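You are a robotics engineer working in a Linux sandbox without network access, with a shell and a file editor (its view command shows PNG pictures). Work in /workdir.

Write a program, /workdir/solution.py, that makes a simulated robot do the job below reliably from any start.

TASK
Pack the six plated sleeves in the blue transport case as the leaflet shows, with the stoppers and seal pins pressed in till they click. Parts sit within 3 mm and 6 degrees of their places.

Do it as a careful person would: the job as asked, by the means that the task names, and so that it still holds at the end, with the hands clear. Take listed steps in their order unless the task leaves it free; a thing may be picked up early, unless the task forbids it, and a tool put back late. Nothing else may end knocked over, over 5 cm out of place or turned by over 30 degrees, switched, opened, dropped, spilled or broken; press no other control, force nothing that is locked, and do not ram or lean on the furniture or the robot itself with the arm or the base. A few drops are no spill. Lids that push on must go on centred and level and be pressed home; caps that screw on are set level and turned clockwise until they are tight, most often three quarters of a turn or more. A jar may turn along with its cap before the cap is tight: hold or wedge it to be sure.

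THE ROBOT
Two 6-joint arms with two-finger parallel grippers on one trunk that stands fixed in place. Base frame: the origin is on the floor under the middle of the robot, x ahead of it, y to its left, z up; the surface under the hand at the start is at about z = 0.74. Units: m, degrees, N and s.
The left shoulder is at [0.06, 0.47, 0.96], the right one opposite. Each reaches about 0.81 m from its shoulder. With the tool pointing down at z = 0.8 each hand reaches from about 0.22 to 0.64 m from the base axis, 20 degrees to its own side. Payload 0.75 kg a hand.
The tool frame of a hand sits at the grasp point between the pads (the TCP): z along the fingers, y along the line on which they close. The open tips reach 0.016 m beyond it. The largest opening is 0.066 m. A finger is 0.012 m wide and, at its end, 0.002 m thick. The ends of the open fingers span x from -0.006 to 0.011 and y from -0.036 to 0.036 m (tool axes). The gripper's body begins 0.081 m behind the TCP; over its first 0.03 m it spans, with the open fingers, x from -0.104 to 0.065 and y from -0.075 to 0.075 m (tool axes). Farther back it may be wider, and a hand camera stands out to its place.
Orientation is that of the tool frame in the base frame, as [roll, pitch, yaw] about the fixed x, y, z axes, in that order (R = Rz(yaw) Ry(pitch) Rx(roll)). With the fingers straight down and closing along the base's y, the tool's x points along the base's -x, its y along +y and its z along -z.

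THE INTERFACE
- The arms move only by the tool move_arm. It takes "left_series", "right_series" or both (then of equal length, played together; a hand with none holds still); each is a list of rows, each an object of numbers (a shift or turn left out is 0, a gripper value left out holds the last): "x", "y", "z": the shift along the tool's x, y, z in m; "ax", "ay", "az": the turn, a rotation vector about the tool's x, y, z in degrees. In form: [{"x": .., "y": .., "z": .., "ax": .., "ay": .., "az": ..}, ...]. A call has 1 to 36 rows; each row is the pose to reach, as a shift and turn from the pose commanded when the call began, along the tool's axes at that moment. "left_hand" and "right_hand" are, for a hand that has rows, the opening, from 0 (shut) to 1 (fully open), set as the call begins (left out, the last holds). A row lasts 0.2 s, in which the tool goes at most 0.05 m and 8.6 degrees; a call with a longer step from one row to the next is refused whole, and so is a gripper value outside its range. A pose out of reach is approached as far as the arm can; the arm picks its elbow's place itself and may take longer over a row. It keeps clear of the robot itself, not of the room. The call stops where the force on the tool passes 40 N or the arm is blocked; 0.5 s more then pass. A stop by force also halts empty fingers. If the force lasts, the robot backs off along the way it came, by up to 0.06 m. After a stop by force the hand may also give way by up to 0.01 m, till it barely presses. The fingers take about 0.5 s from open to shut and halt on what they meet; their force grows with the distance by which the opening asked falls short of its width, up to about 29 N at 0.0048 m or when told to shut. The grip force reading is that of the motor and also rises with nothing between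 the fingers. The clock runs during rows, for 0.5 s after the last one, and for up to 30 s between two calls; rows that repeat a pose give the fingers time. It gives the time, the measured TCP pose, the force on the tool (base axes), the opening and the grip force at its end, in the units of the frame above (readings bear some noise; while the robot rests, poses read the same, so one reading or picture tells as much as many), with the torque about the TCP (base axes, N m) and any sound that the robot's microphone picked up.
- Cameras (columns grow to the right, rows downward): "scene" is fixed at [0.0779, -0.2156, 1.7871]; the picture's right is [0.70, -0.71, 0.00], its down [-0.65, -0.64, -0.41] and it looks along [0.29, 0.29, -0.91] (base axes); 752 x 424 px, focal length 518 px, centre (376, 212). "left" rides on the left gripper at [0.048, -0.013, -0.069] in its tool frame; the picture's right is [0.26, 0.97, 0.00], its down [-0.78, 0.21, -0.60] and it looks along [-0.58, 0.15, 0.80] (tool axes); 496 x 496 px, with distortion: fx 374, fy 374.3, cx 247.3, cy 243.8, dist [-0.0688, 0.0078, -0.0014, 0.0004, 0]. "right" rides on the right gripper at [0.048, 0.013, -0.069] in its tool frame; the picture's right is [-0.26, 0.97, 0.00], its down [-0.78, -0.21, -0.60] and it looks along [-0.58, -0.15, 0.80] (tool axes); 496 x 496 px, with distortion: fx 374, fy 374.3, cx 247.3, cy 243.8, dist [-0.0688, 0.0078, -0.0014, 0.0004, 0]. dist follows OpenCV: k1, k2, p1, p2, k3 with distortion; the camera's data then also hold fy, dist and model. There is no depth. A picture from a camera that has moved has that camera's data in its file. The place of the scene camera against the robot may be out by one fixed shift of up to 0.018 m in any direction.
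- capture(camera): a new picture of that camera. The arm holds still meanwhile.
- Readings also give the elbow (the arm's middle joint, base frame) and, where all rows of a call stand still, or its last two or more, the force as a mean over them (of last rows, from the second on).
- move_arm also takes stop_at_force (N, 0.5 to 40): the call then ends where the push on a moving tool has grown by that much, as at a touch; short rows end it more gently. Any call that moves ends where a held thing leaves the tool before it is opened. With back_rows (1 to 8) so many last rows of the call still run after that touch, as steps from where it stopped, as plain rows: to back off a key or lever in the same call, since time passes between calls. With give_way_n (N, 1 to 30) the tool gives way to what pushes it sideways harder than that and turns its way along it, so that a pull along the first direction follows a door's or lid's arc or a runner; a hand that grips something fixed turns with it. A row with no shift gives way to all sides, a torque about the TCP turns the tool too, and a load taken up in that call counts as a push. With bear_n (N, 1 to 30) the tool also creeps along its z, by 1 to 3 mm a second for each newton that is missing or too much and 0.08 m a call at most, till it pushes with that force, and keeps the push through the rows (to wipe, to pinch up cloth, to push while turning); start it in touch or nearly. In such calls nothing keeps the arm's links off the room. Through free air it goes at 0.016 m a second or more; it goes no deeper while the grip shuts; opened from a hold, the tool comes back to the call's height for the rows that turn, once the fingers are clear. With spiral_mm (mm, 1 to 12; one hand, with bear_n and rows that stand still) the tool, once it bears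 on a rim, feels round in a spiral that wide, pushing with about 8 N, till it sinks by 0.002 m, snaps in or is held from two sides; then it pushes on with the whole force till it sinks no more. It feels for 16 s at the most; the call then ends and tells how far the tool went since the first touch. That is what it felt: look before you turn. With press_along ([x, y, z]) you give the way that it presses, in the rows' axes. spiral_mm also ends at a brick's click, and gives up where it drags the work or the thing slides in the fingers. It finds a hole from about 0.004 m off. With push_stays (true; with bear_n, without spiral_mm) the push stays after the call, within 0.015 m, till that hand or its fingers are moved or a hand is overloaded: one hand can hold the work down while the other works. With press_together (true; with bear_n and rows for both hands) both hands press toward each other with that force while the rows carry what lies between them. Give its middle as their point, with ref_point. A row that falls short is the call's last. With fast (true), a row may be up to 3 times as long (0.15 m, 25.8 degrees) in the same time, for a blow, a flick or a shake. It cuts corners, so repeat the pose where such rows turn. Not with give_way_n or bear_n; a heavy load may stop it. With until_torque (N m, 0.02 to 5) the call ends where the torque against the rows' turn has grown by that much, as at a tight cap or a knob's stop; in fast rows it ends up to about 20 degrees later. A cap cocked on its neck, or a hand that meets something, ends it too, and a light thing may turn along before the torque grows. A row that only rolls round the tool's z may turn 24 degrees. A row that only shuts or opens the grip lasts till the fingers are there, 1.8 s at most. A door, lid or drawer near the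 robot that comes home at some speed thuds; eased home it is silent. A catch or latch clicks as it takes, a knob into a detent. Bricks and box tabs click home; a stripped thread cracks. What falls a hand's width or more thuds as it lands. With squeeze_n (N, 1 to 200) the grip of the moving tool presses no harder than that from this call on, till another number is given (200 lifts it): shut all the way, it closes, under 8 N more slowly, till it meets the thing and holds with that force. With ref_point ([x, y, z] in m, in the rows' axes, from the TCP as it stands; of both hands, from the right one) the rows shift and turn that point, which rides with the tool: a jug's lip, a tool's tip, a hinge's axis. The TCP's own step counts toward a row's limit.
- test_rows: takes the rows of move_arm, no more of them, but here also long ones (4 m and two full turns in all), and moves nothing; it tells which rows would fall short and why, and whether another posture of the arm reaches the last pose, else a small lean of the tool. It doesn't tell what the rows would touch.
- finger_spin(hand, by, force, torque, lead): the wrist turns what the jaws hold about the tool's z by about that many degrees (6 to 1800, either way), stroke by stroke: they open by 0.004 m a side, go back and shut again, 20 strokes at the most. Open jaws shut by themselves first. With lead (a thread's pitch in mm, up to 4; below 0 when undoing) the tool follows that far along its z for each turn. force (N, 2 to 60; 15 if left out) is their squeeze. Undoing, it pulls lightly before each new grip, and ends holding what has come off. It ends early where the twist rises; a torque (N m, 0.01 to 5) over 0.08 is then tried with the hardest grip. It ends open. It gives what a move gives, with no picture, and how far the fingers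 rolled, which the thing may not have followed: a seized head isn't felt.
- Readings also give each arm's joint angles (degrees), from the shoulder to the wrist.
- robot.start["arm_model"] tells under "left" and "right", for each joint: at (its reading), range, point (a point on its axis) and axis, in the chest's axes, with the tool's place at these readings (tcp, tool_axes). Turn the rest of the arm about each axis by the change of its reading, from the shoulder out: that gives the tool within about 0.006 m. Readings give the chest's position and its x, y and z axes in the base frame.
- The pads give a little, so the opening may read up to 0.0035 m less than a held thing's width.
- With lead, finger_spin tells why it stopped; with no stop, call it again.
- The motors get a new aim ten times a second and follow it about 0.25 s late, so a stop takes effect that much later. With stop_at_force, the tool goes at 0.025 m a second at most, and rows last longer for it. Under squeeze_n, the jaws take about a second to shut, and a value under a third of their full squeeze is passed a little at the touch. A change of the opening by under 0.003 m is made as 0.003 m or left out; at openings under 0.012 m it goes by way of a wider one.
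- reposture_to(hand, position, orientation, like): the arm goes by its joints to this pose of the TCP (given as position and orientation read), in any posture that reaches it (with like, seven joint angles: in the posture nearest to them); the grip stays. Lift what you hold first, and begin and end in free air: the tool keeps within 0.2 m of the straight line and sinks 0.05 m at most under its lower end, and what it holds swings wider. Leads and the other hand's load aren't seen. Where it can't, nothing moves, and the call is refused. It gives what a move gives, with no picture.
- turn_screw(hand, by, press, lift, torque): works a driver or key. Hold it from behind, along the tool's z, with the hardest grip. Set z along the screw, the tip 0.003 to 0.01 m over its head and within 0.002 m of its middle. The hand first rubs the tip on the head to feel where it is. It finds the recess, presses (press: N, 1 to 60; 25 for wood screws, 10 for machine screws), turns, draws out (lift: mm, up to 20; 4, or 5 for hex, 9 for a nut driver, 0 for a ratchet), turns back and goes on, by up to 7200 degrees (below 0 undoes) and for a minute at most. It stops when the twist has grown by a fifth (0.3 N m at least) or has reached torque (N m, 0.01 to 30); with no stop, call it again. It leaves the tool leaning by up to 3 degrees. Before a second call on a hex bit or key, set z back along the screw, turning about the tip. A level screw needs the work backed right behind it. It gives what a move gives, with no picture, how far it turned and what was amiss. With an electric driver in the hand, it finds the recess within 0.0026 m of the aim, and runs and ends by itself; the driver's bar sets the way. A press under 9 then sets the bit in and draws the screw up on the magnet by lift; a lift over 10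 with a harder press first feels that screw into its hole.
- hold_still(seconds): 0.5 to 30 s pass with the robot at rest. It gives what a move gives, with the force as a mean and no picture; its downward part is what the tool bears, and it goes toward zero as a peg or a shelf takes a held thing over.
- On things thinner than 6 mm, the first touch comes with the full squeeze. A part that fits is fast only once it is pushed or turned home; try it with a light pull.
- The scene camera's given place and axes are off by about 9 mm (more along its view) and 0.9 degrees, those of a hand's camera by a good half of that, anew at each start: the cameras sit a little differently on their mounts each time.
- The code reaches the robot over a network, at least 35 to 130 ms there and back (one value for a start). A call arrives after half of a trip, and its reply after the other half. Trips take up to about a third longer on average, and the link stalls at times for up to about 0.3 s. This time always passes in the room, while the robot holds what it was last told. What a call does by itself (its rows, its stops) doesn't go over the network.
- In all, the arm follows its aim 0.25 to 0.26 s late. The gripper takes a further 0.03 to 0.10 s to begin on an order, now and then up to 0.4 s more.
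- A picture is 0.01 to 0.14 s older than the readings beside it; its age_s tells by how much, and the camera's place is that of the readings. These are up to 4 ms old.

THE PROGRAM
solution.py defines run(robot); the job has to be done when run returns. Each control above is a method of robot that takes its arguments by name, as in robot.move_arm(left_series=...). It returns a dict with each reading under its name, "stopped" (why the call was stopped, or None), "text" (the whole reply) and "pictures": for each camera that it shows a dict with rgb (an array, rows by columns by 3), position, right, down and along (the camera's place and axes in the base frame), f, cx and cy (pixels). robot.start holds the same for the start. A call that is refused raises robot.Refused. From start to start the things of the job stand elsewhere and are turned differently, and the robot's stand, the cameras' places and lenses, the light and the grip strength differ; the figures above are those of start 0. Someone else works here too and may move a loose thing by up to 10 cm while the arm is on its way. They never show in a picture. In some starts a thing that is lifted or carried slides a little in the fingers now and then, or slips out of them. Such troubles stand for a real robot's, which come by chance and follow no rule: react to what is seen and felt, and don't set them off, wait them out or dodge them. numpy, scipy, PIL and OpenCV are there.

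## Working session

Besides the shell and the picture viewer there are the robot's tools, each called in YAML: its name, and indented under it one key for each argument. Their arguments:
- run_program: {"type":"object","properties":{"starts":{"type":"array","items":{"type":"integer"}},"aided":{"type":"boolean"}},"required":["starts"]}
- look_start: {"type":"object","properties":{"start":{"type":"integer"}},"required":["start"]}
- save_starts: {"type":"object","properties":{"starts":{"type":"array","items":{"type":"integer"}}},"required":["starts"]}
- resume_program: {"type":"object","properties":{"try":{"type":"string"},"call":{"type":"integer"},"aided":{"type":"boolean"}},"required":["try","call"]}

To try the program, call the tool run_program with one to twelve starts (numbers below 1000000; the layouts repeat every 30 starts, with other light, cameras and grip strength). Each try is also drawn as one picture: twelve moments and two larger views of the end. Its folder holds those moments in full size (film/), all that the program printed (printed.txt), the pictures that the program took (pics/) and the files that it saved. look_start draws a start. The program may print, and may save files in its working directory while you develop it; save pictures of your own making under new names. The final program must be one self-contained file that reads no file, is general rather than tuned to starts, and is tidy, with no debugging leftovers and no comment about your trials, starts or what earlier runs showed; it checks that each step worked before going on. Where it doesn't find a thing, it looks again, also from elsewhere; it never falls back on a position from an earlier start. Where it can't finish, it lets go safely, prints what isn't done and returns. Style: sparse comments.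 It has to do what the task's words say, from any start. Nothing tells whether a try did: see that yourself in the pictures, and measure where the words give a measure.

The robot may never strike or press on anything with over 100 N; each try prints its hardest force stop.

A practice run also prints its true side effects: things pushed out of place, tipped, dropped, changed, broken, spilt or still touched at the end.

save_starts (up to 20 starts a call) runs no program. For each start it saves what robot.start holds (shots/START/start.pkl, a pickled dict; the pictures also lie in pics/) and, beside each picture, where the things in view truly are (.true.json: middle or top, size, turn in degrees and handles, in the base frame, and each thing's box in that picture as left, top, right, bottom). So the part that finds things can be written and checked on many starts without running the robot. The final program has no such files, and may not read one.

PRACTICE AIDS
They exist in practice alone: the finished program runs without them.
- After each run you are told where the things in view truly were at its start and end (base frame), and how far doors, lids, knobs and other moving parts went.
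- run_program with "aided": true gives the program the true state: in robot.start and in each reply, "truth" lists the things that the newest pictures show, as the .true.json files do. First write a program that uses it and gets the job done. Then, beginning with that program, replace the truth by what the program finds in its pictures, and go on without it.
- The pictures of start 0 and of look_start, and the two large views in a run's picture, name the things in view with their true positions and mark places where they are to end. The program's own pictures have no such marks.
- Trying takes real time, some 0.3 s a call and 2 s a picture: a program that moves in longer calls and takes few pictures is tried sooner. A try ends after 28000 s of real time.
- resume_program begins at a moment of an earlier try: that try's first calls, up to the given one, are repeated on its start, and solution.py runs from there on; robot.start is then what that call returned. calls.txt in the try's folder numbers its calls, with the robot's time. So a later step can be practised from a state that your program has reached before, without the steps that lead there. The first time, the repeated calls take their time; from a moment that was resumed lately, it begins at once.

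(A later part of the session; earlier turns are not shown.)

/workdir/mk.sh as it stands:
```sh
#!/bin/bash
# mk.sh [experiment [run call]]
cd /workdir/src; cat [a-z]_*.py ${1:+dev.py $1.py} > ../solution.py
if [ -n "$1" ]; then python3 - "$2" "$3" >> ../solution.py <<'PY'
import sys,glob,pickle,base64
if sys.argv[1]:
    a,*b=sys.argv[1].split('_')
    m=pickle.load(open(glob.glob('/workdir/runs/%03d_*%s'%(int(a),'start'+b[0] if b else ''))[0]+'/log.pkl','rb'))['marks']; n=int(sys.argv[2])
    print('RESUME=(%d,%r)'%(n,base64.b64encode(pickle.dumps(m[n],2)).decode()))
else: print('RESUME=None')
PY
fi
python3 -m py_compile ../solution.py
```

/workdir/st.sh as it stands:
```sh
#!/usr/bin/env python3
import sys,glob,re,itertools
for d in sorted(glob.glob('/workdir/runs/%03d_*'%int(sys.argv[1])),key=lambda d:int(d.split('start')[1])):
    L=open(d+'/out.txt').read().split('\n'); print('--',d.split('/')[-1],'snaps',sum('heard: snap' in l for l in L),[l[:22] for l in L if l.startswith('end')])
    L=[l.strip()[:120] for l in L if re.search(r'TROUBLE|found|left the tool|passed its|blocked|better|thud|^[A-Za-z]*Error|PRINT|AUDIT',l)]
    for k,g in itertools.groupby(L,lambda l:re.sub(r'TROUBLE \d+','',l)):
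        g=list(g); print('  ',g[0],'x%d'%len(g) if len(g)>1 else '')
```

View /workdir/v/a.png

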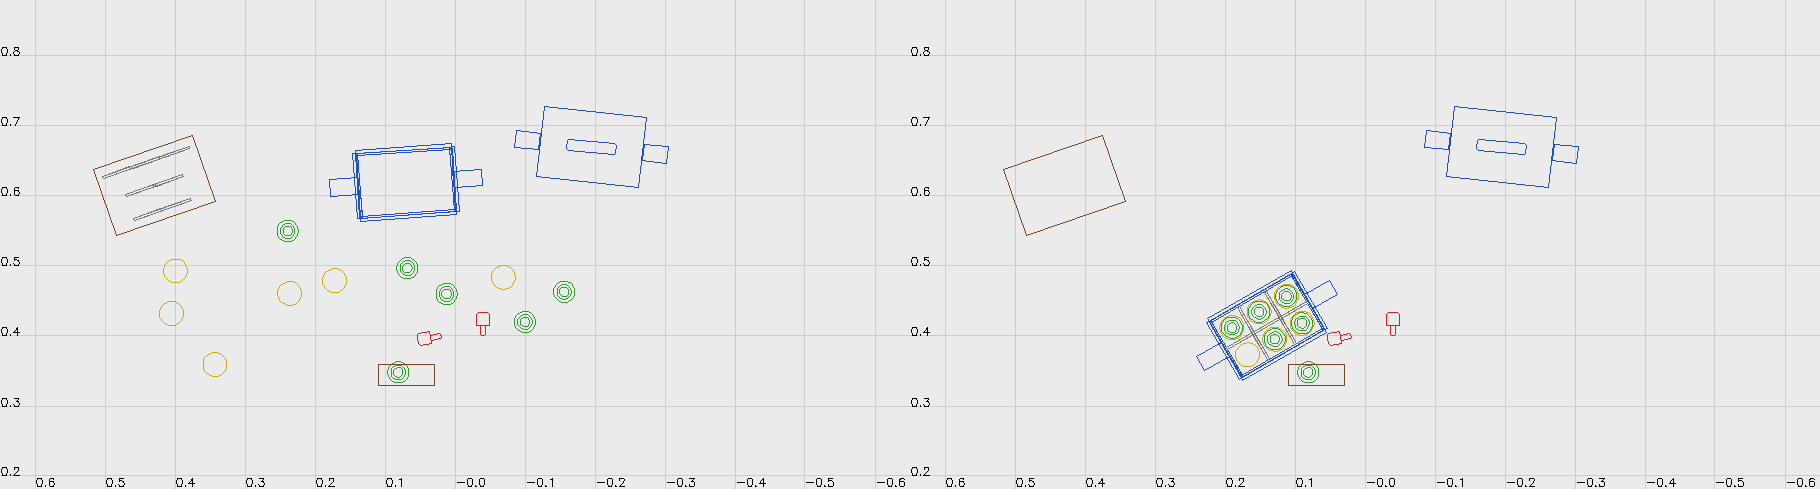

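```bash
cd /workdir && ./mk.sh e10
```

```text
(no output)
```

run_program:
  starts: [6,9,10,12,16,26,28]
  aided: true

```text
start 6: the program ran to its end; ended at 1843 s after 990 calls; force stops 5, the hardest at 40 N; side effects: none; picture: runs/024_start6/film.png
truly, at the start (base frame, m): transport case middle [0.556, 0.001, 0.76], turned -92.0 degrees; long divider middle [0.658, 0.224, 0.765], turned -95.0 degrees; short divider middle [0.588, 0.23, 0.765], turned -95.0 degrees; short divider middle [0.623, 0.227, 0.765], turned -95.0 degrees; plated sleeve middle [0.518, 0.158, 0.769], turned -126.0 degrees; plated sleeve middle [0.648, -0.038, 0.769], turned -18.0 degrees; plated sleeve middle [0.624, 0.343, 0.769], turned -112.0 degrees; plated sleeve middle [0.412, -0.13, 0.769], turned -37.0 degrees; plated sleeve middle [0.342, -0.067, 0.769], turned -168.0 degrees; plated sleeve middle [0.648, 0.102, 0.769], turned -156.0 degrees; clear hood middle [0.542, -0.358, 0.784], turned 117.0 degrees; green stopper middle [0.534, -0.192, 0.753], turned 106.0 degrees; green stopper middle [0.41, -0.318, 0.753], turned 176.0 degrees; green stopper middle [0.33, -0.157, 0.753], turned 161.0 degrees; green stopper middle [0.726, -0.291, 0.753], turned -46.0 degrees; green stopper middle [0.446, 0.153, 0.753], turned -148.0 degrees
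truly, at the end (base frame, m): transport case middle [0.54, 0.015, 0.76], turned -90.0 degrees; long divider middle [0.54, 0.014, 0.761], turned -90.0 degrees; short divider middle [0.54, 0.037, 0.761], turned 1.0 degrees; short divider middle [0.54, -0.008, 0.761], turned 0.0 degrees; plated sleeve middle [0.517, 0.015, 0.773], turned -153.0 degrees; plated sleeve middle [0.562, 0.014, 0.773], turned -157.0 degrees; plated sleeve middle [0.517, 0.059, 0.773], turned -134.0 degrees; plated sleeve middle [0.563, -0.031, 0.773], turned -141.0 degrees; plated sleeve middle [0.518, -0.031, 0.773], turned 145.0 degrees; plated sleeve middle [0.562, 0.06, 0.773], turned -151.0 degrees; clear hood middle [0.541, 0.015, 0.804], turned -90.0 degrees; green stopper middle [0.518, -0.031, 0.805], turned 138.0 degrees; green stopper middle [0.563, -0.031, 0.805], turned -66.0 degrees; green stopper middle [0.562, 0.06, 0.805], turned -168.0 degrees; green stopper middle [0.562, 0.014, 0.805], turned -25.0 degrees; green stopper middle [0.517, 0.059, 0.805], turned -176.0 degrees
The case is packed and sealed.

start 9: the program ran to its end; ended at 1430 s after 875 calls; force stops 0; side effects: none; picture: runs/024_start9/film.png
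truly, at the start (base frame, m): transport case middle [0.461, 0.087, 0.76], turned -92.0 degrees; long divider middle [0.624, 0.329, 0.765], turned -90.0 degrees; short divider middle [0.554, 0.329, 0.765], turned -90.0 degrees; short divider middle [0.589, 0.329, 0.765], turned -90.0 degrees; plated sleeve middle [0.633, 0.199, 0.769], turned -69.0 degrees; plated sleeve middle [0.323, 0.464, 0.769], turned -126.0 degrees; plated sleeve middle [0.411, 0.459, 0.769], turned 162.0 degrees; plated sleeve middle [0.308, 0.347, 0.769], turned -58.0 degrees; plated sleeve middle [0.329, 0.275, 0.769], turned -99.0 degrees; plated sleeve middle [0.386, 0.387, 0.769], turned 157.0 degrees; clear hood middle [0.692, -0.255, 0.784], turned -47.0 degrees; green stopper middle [0.414, 0.297, 0.753], turned 4.0 degrees; green stopper middle [0.627, 0.088, 0.753], turned 93.0 degrees; green stopper middle [0.333, 0.167, 0.753], turned 30.0 degrees; green stopper middle [0.568, 0.134, 0.753], turned 12.0 degrees; green stopper middle [0.29, -0.072, 0.753], turned -18.0 degrees
truly, at the end (base frame, m): transport case middle [0.464, 0.085, 0.76], turned -92.0 degrees; long divider middle [0.464, 0.085, 0.761], turned -92.0 degrees; short divider middle [0.465, 0.108, 0.761], turned -2.0 degrees; short divider middle [0.463, 0.063, 0.761], turned -2.0 degrees; plated sleeve middle [0.486, 0.039, 0.773], turned -66.0 degrees; plated sleeve middle [0.486, 0.085, 0.773], turned -114.0 degrees; plated sleeve middle [0.442, 0.087, 0.773], turned 114.0 degrees; plated sleeve middle [0.439, 0.042, 0.773], turned -28.0 degrees; plated sleeve middle [0.442, 0.132, 0.773], turned -104.0 degrees; plated sleeve middle [0.487, 0.129, 0.773], turned 130.0 degrees; clear hood middle [0.464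, 0.086, 0.804], turned 88.0 degrees; green stopper middle [0.442, 0.087, 0.805], turned -14.0 degrees; green stopper middle [0.486, 0.085, 0.805], turned 56.0 degrees; green stopper middle [0.442, 0.132, 0.805], turned 37.0 degrees; green stopper middle [0.439, 0.042, 0.805], turned 22.0 degrees; green stopper middle [0.487, 0.129, 0.805], turned 38.0 degrees
The case is packed and sealed.

start 10: the program ran to its end; ended at 3854 s after 1841 calls; force stops 0; side effects: pack hood on the floor; picture: runs/024_start10/film.png
truly, at the start (base frame, m): transport case middle [0.556, 0.083, 0.76], turned -90.0 degrees; long divider middle [0.691, 0.306, 0.765], turned -96.0 degrees; short divider middle [0.621, 0.313, 0.765], turned -96.0 degrees; short divider middle [0.656, 0.309, 0.765], turned -96.0 degrees; plated sleeve middle [0.344, 0.147, 0.769], turned -167.0 degrees; plated sleeve middle [0.402, -0.027, 0.769], turned 71.0 degrees; plated sleeve middle [0.479, 0.297, 0.769], turned -104.0 degrees; plated sleeve middle [0.464, 0.168, 0.769], turned 105.0 degrees; plated sleeve middle [0.54, 0.521, 0.769], turned 11.0 degrees; plated sleeve middle [0.528, 0.357, 0.769], turned -99.0 degrees; clear hood middle [0.675, -0.123, 0.784], turned 90.0 degrees; green stopper middle [0.47, -0.115, 0.753], turned 167.0 degrees; green stopper middle [0.416, -0.085, 0.753], turned 1.0 degrees; green stopper middle [0.563, -0.132, 0.753], turned 91.0 degrees; green stopper middle [0.486, -0.24, 0.753], turned 150.0 degrees; green stopper middle [0.379, -0.151, 0.753], turned -76.0 degrees
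truly, at the end (base frame, m): transport case middle [0.558, 0.08, 0.76], turned -89.0 degrees; long divider middle [0.558, 0.08, 0.761], turned -89.0 degrees; short divider middle [0.558, 0.102, 0.761], turned 1.0 degrees; short divider middle [0.558, 0.058, 0.761], turned 1.0 degrees; plated sleeve middle [0.581, 0.08, 0.773], turned 156.0 degrees; plated sleeve middle [0.579, 0.125, 0.773], turned 104.0 degrees; plated sleeve middle [0.581, 0.034, 0.773], turned 153.0 degrees; plated sleeve middle [0.534, 0.124, 0.773], turned 94.0 degrees; plated sleeve middle [0.535, 0.079, 0.773], turned -65.0 degrees; plated sleeve middle [0.536, 0.035, 0.773], turned -164.0 degrees; clear hood middle [0.286, -0.333, 0.044], turned -170.0 degrees; green stopper middle [0.581, 0.08, 0.805], turned -153.0 degrees; green stopper middle [0.535, 0.079, 0.805], turned 19.0 degrees; green stopper middle [0.536, 0.035, 0.805], turned 72.0 degrees; green stopper middle [0.534, 0.124, 0.805], turned -141.0 degrees; green stopper middle [0.581, 0.034, 0.805], turned 177.0 degrees
Giving up: the hood is nowhere to be seen
Not done: 1 x hood, 2 x seal pin.

start 12: the program ran to its end; ended at 1578 s after 906 calls; force stops 0; side effects: none; picture: runs/024_start12/film.png
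truly, at the start (base frame, m): transport case middle [0.5, 0.13, 0.76], turned -90.0 degrees; long divider middle [0.583, 0.408, 0.765], turned -97.0 degrees; short divider middle [0.513, 0.417, 0.765], turned -97.0 degrees; short divider middle [0.548, 0.412, 0.765], turned -97.0 degrees; plated sleeve middle [0.356, 0.306, 0.769], turned -178.0 degrees; plated sleeve middle [0.742, 0.372, 0.769], turned -179.0 degrees; plated sleeve middle [0.352, 0.231, 0.769], turned 66.0 degrees; plated sleeve middle [0.343, 0.553, 0.769], turned -149.0 degrees; plated sleeve middle [0.411, -0.055, 0.769], turned 77.0 degrees; plated sleeve middle [0.585, 0.255, 0.769], turned 97.0 degrees; clear hood middle [0.554, -0.141, 0.784], turned -101.0 degrees; green stopper middle [0.616, 0.107, 0.753], turned -81.0 degrees; green stopper middle [0.431, -0.153, 0.753], turned -167.0 degrees; green stopper middle [0.334, -0.089, 0.753], turned 109.0 degrees; green stopper middle [0.301, 0.053, 0.753], turned -79.0 degrees; green stopper middle [0.367, -0.174, 0.753], turned -52.0 degrees
truly, at the end (base frame, m): transport case middle [0.468, 0.14, 0.76], turned -59.0 degrees; long divider middle [0.468, 0.14, 0.761], turned 121.0 degrees; short divider middle [0.479, 0.121, 0.761], turned -149.0 degrees; short divider middle [0.456, 0.159, 0.761], turned -149.0 degrees; plated sleeve middle [0.449, 0.129, 0.773], turned 167.0 degrees; plated sleeve middle [0.487, 0.152, 0.773], turned 98.0 degrees; plated sleeve middle [0.426, 0.167, 0.773], turned 66.0 degrees; plated sleeve middle [0.464, 0.191, 0.773], turned -170.0 degrees; plated sleeve middle [0.509, 0.114, 0.773], turned 142.0 degrees; plated sleeve middle [0.473, 0.09, 0.773], turned 80.0 degrees; clear hood middle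 [0.468, 0.14, 0.804], turned -59.0 degrees; green stopper middle [0.509, 0.114, 0.805], turned -72.0 degrees; green stopper middle [0.487, 0.152, 0.805], turned -115.0 degrees; green stopper middle [0.473, 0.09, 0.805], turned 128.0 degrees; green stopper middle [0.426, 0.167, 0.805], turned -82.0 degrees; green stopper middle [0.449, 0.129, 0.805], turned 38.0 degrees
The case is packed and sealed.

start 16: the program ran to its end; ended at 2861 s after 1333 calls; force stops 0; side effects: pack sleeve3 on the floor; picture: runs/024_start16/film.png
truly, at the start (base frame, m): transport case middle [0.619, 0.07, 0.76], turned 94.0 degrees; long divider middle [0.648, 0.441, 0.765], turned -71.0 degrees; short divider middle [0.581, 0.418, 0.765], turned -71.0 degrees; short divider middle [0.615, 0.429, 0.765], turned -71.0 degrees; plated sleeve middle [0.484, -0.069, 0.769], turned -111.0 degrees; plated sleeve middle [0.432, 0.405, 0.769], turned 169.0 degrees; plated sleeve middle [0.493, 0.399, 0.769], turned 106.0 degrees; plated sleeve middle [0.359, 0.343, 0.769], turned -144.0 degrees; plated sleeve middle [0.461, 0.236, 0.769], turned -11.0 degrees; plated sleeve middle [0.479, 0.172, 0.769], turned -178.0 degrees; clear hood middle [0.67, -0.195, 0.784], turned -96.0 degrees; green stopper middle [0.463, -0.156, 0.753], turned -4.0 degrees; green stopper middle [0.348, 0.081, 0.753], turned -104.0 degrees; green stopper middle [0.46, 0.012, 0.753], turned 114.0 degrees; green stopper middle [0.497, 0.068, 0.753], turned 116.0 degrees; green stopper middle [0.55, 0.239, 0.753], turned 16.0 degrees
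truly, at the end (base frame, m): transport case middle [0.401, -0.084, 0.76], turned 75.0 degrees; long divider middle [0.401, -0.084, 0.761], turned -105.0 degrees; short divider middle [0.407, -0.063, 0.761], turned -15.0 degrees; short divider middle [0.396, -0.106, 0.761], turned -15.0 degrees; plated sleeve middle [0.38, -0.078, 0.773], turned -93.0 degrees; plated sleeve middle [0.22, 0.061, 0.063], turned 51.0 degrees; plated sleeve middle [0.367, -0.121, 0.773], turned 152.0 degrees; plated sleeve middle [0.317, 0.059, 0.017], turned 34.0 degrees; plated sleeve middle [0.436, -0.047, 0.773], turned 20.0 degrees; plated sleeve middle [0.391, -0.035, 0.773], turned 161.0 degrees; clear hood middle [0.67, -0.195, 0.784], turned -96.0 degrees; green stopper middle [0.463, -0.156, 0.753], turned -4.0 degrees; green stopper middle [0.348, 0.081, 0.753], turned -104.0 degrees; green stopper middle [0.46, 0.012, 0.753], turned 114.0 degrees; green stopper middle [0.497, 0.068, 0.753], turned 116.0 degrees; green stopper middle [0.55, 0.239, 0.753], turned 16.0 degrees
Giving up: the sleeve is nowhere to be seen
Not done: 2 x sleeve, 6 x stopper, 1 x hood, 2 x seal pin.

start 26: the program ran to its end; ended at 1593 s after 891 calls; force stops 0; side effects: none; picture: runs/024_start26/film.png
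truly, at the start (base frame, m): transport case middle [0.513, 0.13, 0.76], turned -89.0 degrees; long divider middle [0.569, 0.335, 0.765], turned -93.0 degrees; short divider middle [0.499, 0.339, 0.765], turned -93.0 degrees; short divider middle [0.534, 0.337, 0.765], turned -93.0 degrees; plated sleeve middle [0.38, -0.049, 0.769], turned 125.0 degrees; plated sleeve middle [0.432, 0.294, 0.769], turned -27.0 degrees; plated sleeve middle [0.381, 0.361, 0.769], turned 125.0 degrees; plated sleeve middle [0.328, 0.457, 0.769], turned 45.0 degrees; plated sleeve middle [0.323, 0.367, 0.769], turned 4.0 degrees; plated sleeve middle [0.342, 0.271, 0.769], turned -98.0 degrees; clear hood middle [0.53, -0.211, 0.784], turned -158.0 degrees; green stopper middle [0.37, -0.111, 0.753], turned -18.0 degrees; green stopper middle [0.404, 0.197, 0.753], turned -68.0 degrees; green stopper middle [0.626, -0.003, 0.753], turned 159.0 degrees; green stopper middle [0.631, 0.177, 0.753], turned 167.0 degrees; green stopper middle [0.641, -0.058, 0.753], turned -174.0 degrees
truly, at the end (base frame, m): transport case middle [0.518, 0.128, 0.76], turned -89.0 degrees; long divider middle [0.518, 0.128, 0.761], turned -89.0 degrees; short divider middle [0.518, 0.105, 0.761], turned 1.0 degrees; short divider middle [0.518, 0.15, 0.761], turned 1.0 degrees; plated sleeve middle [0.541, 0.084, 0.773], turned 147.0 degrees; plated sleeve middle [0.496, 0.127, 0.773], turned -54.0 degrees; plated sleeve middle [0.494, 0.171, 0.773], turned 106.0 degrees; plated sleeve middle [0.54, 0.129, 0.773], turned 51.0 degrees; plated sleeve middle [0.495, 0.082, 0.773], turned 32.0 degrees; plated sleeve middle [0.539, 0.173, 0.773], turned -85.0 degrees; clear hood middle [0.518, 0.127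, 0.804], turned 91.0 degrees; green stopper middle [0.541, 0.084, 0.805], turned 1.0 degrees; green stopper middle [0.494, 0.171, 0.805], turned -62.0 degrees; green stopper middle [0.495, 0.082, 0.805], turned 159.0 degrees; green stopper middle [0.54, 0.129, 0.805], turned 169.0 degrees; green stopper middle [0.496, 0.127, 0.805], turned -106.0 degrees
The case is packed and sealed.

start 28: the program ran to its end; ended at 3922 s after 1776 calls; force stops 0; side effects: none; picture: runs/024_start28/film.png
truly, at the start (base frame, m): transport case middle [0.5, -0.22, 0.76], turned -90.0 degrees; long divider middle [0.61, 0.052, 0.765], turned -86.0 degrees; short divider middle [0.54, 0.047, 0.765], turned -86.0 degrees; short divider middle [0.575, 0.049, 0.765], turned -86.0 degrees; plated sleeve middle [0.634, -0.241, 0.769], turned -148.0 degrees; plated sleeve middle [0.413, 0.029, 0.769], turned 132.0 degrees; plated sleeve middle [0.329, -0.101, 0.769], turned 125.0 degrees; plated sleeve middle [0.592, -0.097, 0.769], turned -115.0 degrees; plated sleeve middle [0.365, 0.13, 0.769], turned -48.0 degrees; plated sleeve middle [0.325, 0.214, 0.769], turned -7.0 degrees; clear hood middle [0.486, -0.519, 0.784], turned -58.0 degrees; green stopper middle [0.64, -0.36, 0.753], turned -141.0 degrees; green stopper middle [0.378, -0.296, 0.753], turned -3.0 degrees; green stopper middle [0.309, -0.595, 0.753], turned -15.0 degrees; green stopper middle [0.271, -0.282, 0.753], turned -169.0 degrees; green stopper middle [0.33, -0.445, 0.753], turned -68.0 degrees
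truly, at the end (base frame, m): transport case middle [0.338, 0.275, 0.76], turned -180.0 degrees; long divider middle [0.338, 0.275, 0.761], turned -180.0 degrees; short divider middle [0.316, 0.275, 0.761], turned -90.0 degrees; short divider middle [0.361, 0.275, 0.761], turned -90.0 degrees; plated sleeve middle [0.293, 0.298, 0.773], turned -91.0 degrees; plated sleeve middle [0.383, 0.298, 0.773], turned 158.0 degrees; plated sleeve middle [0.366, -0.077, 0.757], turned 122.0 degrees; plated sleeve middle [0.383, 0.252, 0.773], turned -56.0 degrees; plated sleeve middle [0.34, 0.251, 0.773], turned -87.0 degrees; plated sleeve middle [0.338, 0.297, 0.773], turned -14.0 degrees; clear hood middle [0.486, -0.519, 0.784], turned -58.0 degrees; green stopper middle [0.64, -0.36, 0.753], turned -141.0 degrees; green stopper middle [0.378, -0.296, 0.753], turned -3.0 degrees; green stopper middle [0.309, -0.595, 0.753], turned -15.0 degrees; green stopper middle [0.271, -0.282, 0.753], turned -169.0 degrees; green stopper middle [0.33, -0.445, 0.753], turned -68.0 degrees
Giving up: the sleeve is nowhere to be seen
Not done: 1 x sleeve, 6 x stopper, 1 x hood, 2 x seal pin.
```

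```bash
cd /workdir; ./st.sh 24 | cut -c1-170 | grep -v "end real" ; grep -h "end real" runs/024*/out.txt | cut -c1-60
```

```text
   better rack 0.027 165 18 3.39353939532481 0 
   better [0.54 0.02] 90.0 [] 20.787612027395554 
   [call 463] stopped in row 6 (right hand): the force on the tool passed its limit at 40 N (the readings are from after th 
   [call 464] stopped in row 7 (right hand): the force on the tool passed its limit at 40 N (the readings are from after th 
   [call 465] stopped in row 7 (right hand): the force on the tool passed its limit at 40 N (the readings are from after th 
   TROUBLE 465 the right arm is blocked 
   [call 466] stopped in row 3 (right hand): the force on the tool passed its limit at 40 N (the readings are from after th 
   [call 467] stopped in row 7 (right hand): the force on the tool passed its limit at 40 N (the readings are from after th 
   TROUBLE 485 lost sight of the sleeve x2
   AUDIT [np.float64(0.6), np.float64(1.7), np.float64(0.5), np.float64(0.4), np.float64(2.2), np.float64(1.4)] 
   AUDIT [np.float64(0.6), np.float64(0.3), np.float64(0.5), np.float64(0.4), np.float64(1.4), np.float64(0.2)] 
   PRINT The case is packed and sealed. 
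   AUDIT [np.float64(1.2), np.float64(0.9), np.float64(1.9), np.float64(0.4), np.float64(0.4), np.float64(1.8)] 
   AUDIT [np.float64(1.2), np.float64(0.9), np.float64(0.5), np.float64(0.4), np.float64(0.4), np.float64(0.4)] 
   TROUBLE 682 the hood does not slide on x4
   PRINT The case is packed and sealed. 
   better rack 0.036 180 18 5.364206960739498 0 
   better [0.56 0.08] 90.10181442619678 ['seal pin'] 18.913206874097902 
   [call 161] None ['heard: thud, thud'] 
   TROUBLE 172 lost sight of the seal pin 
   better [0.56 0.08] 90.10181442619678 ['seal pin'] 18.913206874097902 
   TROUBLE 194 lost sight of the seal pin 
   better [0.56 0.08] 90.10181442619678 ['seal pin'] 18.913206874097902 
   TROUBLE 218 lost sight of the seal pin 
   better [0.56 0.08] 90.10181442619678 ['seal pin'] 18.913206874097902 
   TROUBLE 242 lost sight of the seal pin 
   better [0.56 0.08] 90.10181442619678 ['seal pin'] 18.913206874097902 
   AUDIT [np.float64(0.4), np.float64(0.7), np.float64(1.4), np.float64(1.5), np.float64(1.9), np.float64(0.1)] 
   AUDIT [np.float64(0.4), np.float64(0.7), np.float64(1.4), np.float64(1.3), np.float64(0.3), np.float64(0.1)] 
   TROUBLE 864 lost sight of the hood 
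   TROUBLE 966 the hood is nowhere to be seen x9
   PRINT Giving up: the hood is nowhere to be seen 
   PRINT Not done: 1 x hood, 2 x seal pin. 
   better [0.46 0.14] 119.99999999999999 ['seal pin'] 14.524851054884051 
   AUDIT [np.float64(0.4), np.float64(2.2), np.float64(1.0), np.float64(1.2), np.float64(0.8), np.float64(1.0)] 
   AUDIT [np.float64(0.4), np.float64(0.6), np.float64(1.0), np.float64(1.2), np.float64(0.8), np.float64(1.0)] 
   PRINT The case is packed and sealed. 
   better [ 0.4  -0.08] 75.0 ['stopper'] 18.731644022849203 
   [call 405] None ['heard: thud, thud'] 
   TROUBLE 411 lost sight of the sleeve 
   TROUBLE 513 the sleeve is nowhere to be seen 
   [call 538] None ['heard: thud'] 
   TROUBLE 544 lost sight of the sleeve 
   TROUBLE 645 the sleeve is nowhere to be seen x7
   PRINT Giving up: the sleeve is nowhere to be seen 
   PRINT Not done: 2 x sleeve, 6 x stopper, 1 x hood, 2 x seal pin. 
   better [0.52 0.13] 90.61526487345904 ['stopper'] 8.324377529686117 
   AUDIT [np.float64(0.3), np.float64(0.6), np.float64(1.4), np.float64(0.2), np.float64(1.5), np.float64(1.0)] 
   AUDIT [np.float64(0.3), np.float64(0.6), np.float64(1.2), np.float64(0.2), np.float64(0.4), np.float64(1.0)] 
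   PRINT The case is packed and sealed. 
   better rack 0.027 150 12 3.3281404249880593 0 
   better [0.45 0.18] 105.00000000000001 [] 14.84296669000501 
   TROUBLE 242 the short divider does not slide in 
   TROUBLE 245 lost sight of the case 
   [call 455] stopped in row 7 (left hand): the held thing left the tool; the commanded pose is now the measured one [] 
   TROUBLE 455 the sleeve slipped from the hand 
   TROUBLE 556 the sleeve is nowhere to be seen x11
   PRINT Giving up: the sleeve is nowhere to be seen 
   PRINT Not done: 1 x sleeve, 6 x stopper, 1 x hood, 2 x seal pin. 
end real 2915 cpu 128 ['VmHWM:\t  529512 kB\n']
end real 1341 cpu 50 ['VmHWM:\t  363780 kB\n']
end real 2277 cpu 75 ['VmHWM:\t  549492 kB\n']
end real 1392 cpu 93 ['VmHWM:\t  352516 kB\n']
end real 2985 cpu 102 ['VmHWM:\t  594328 kB\n']
end real 1461 cpu 55 ['VmHWM:\t  382896 kB\n']
end real 1243 cpu 34 ['VmHWM:\t  342928 kB\n']
```

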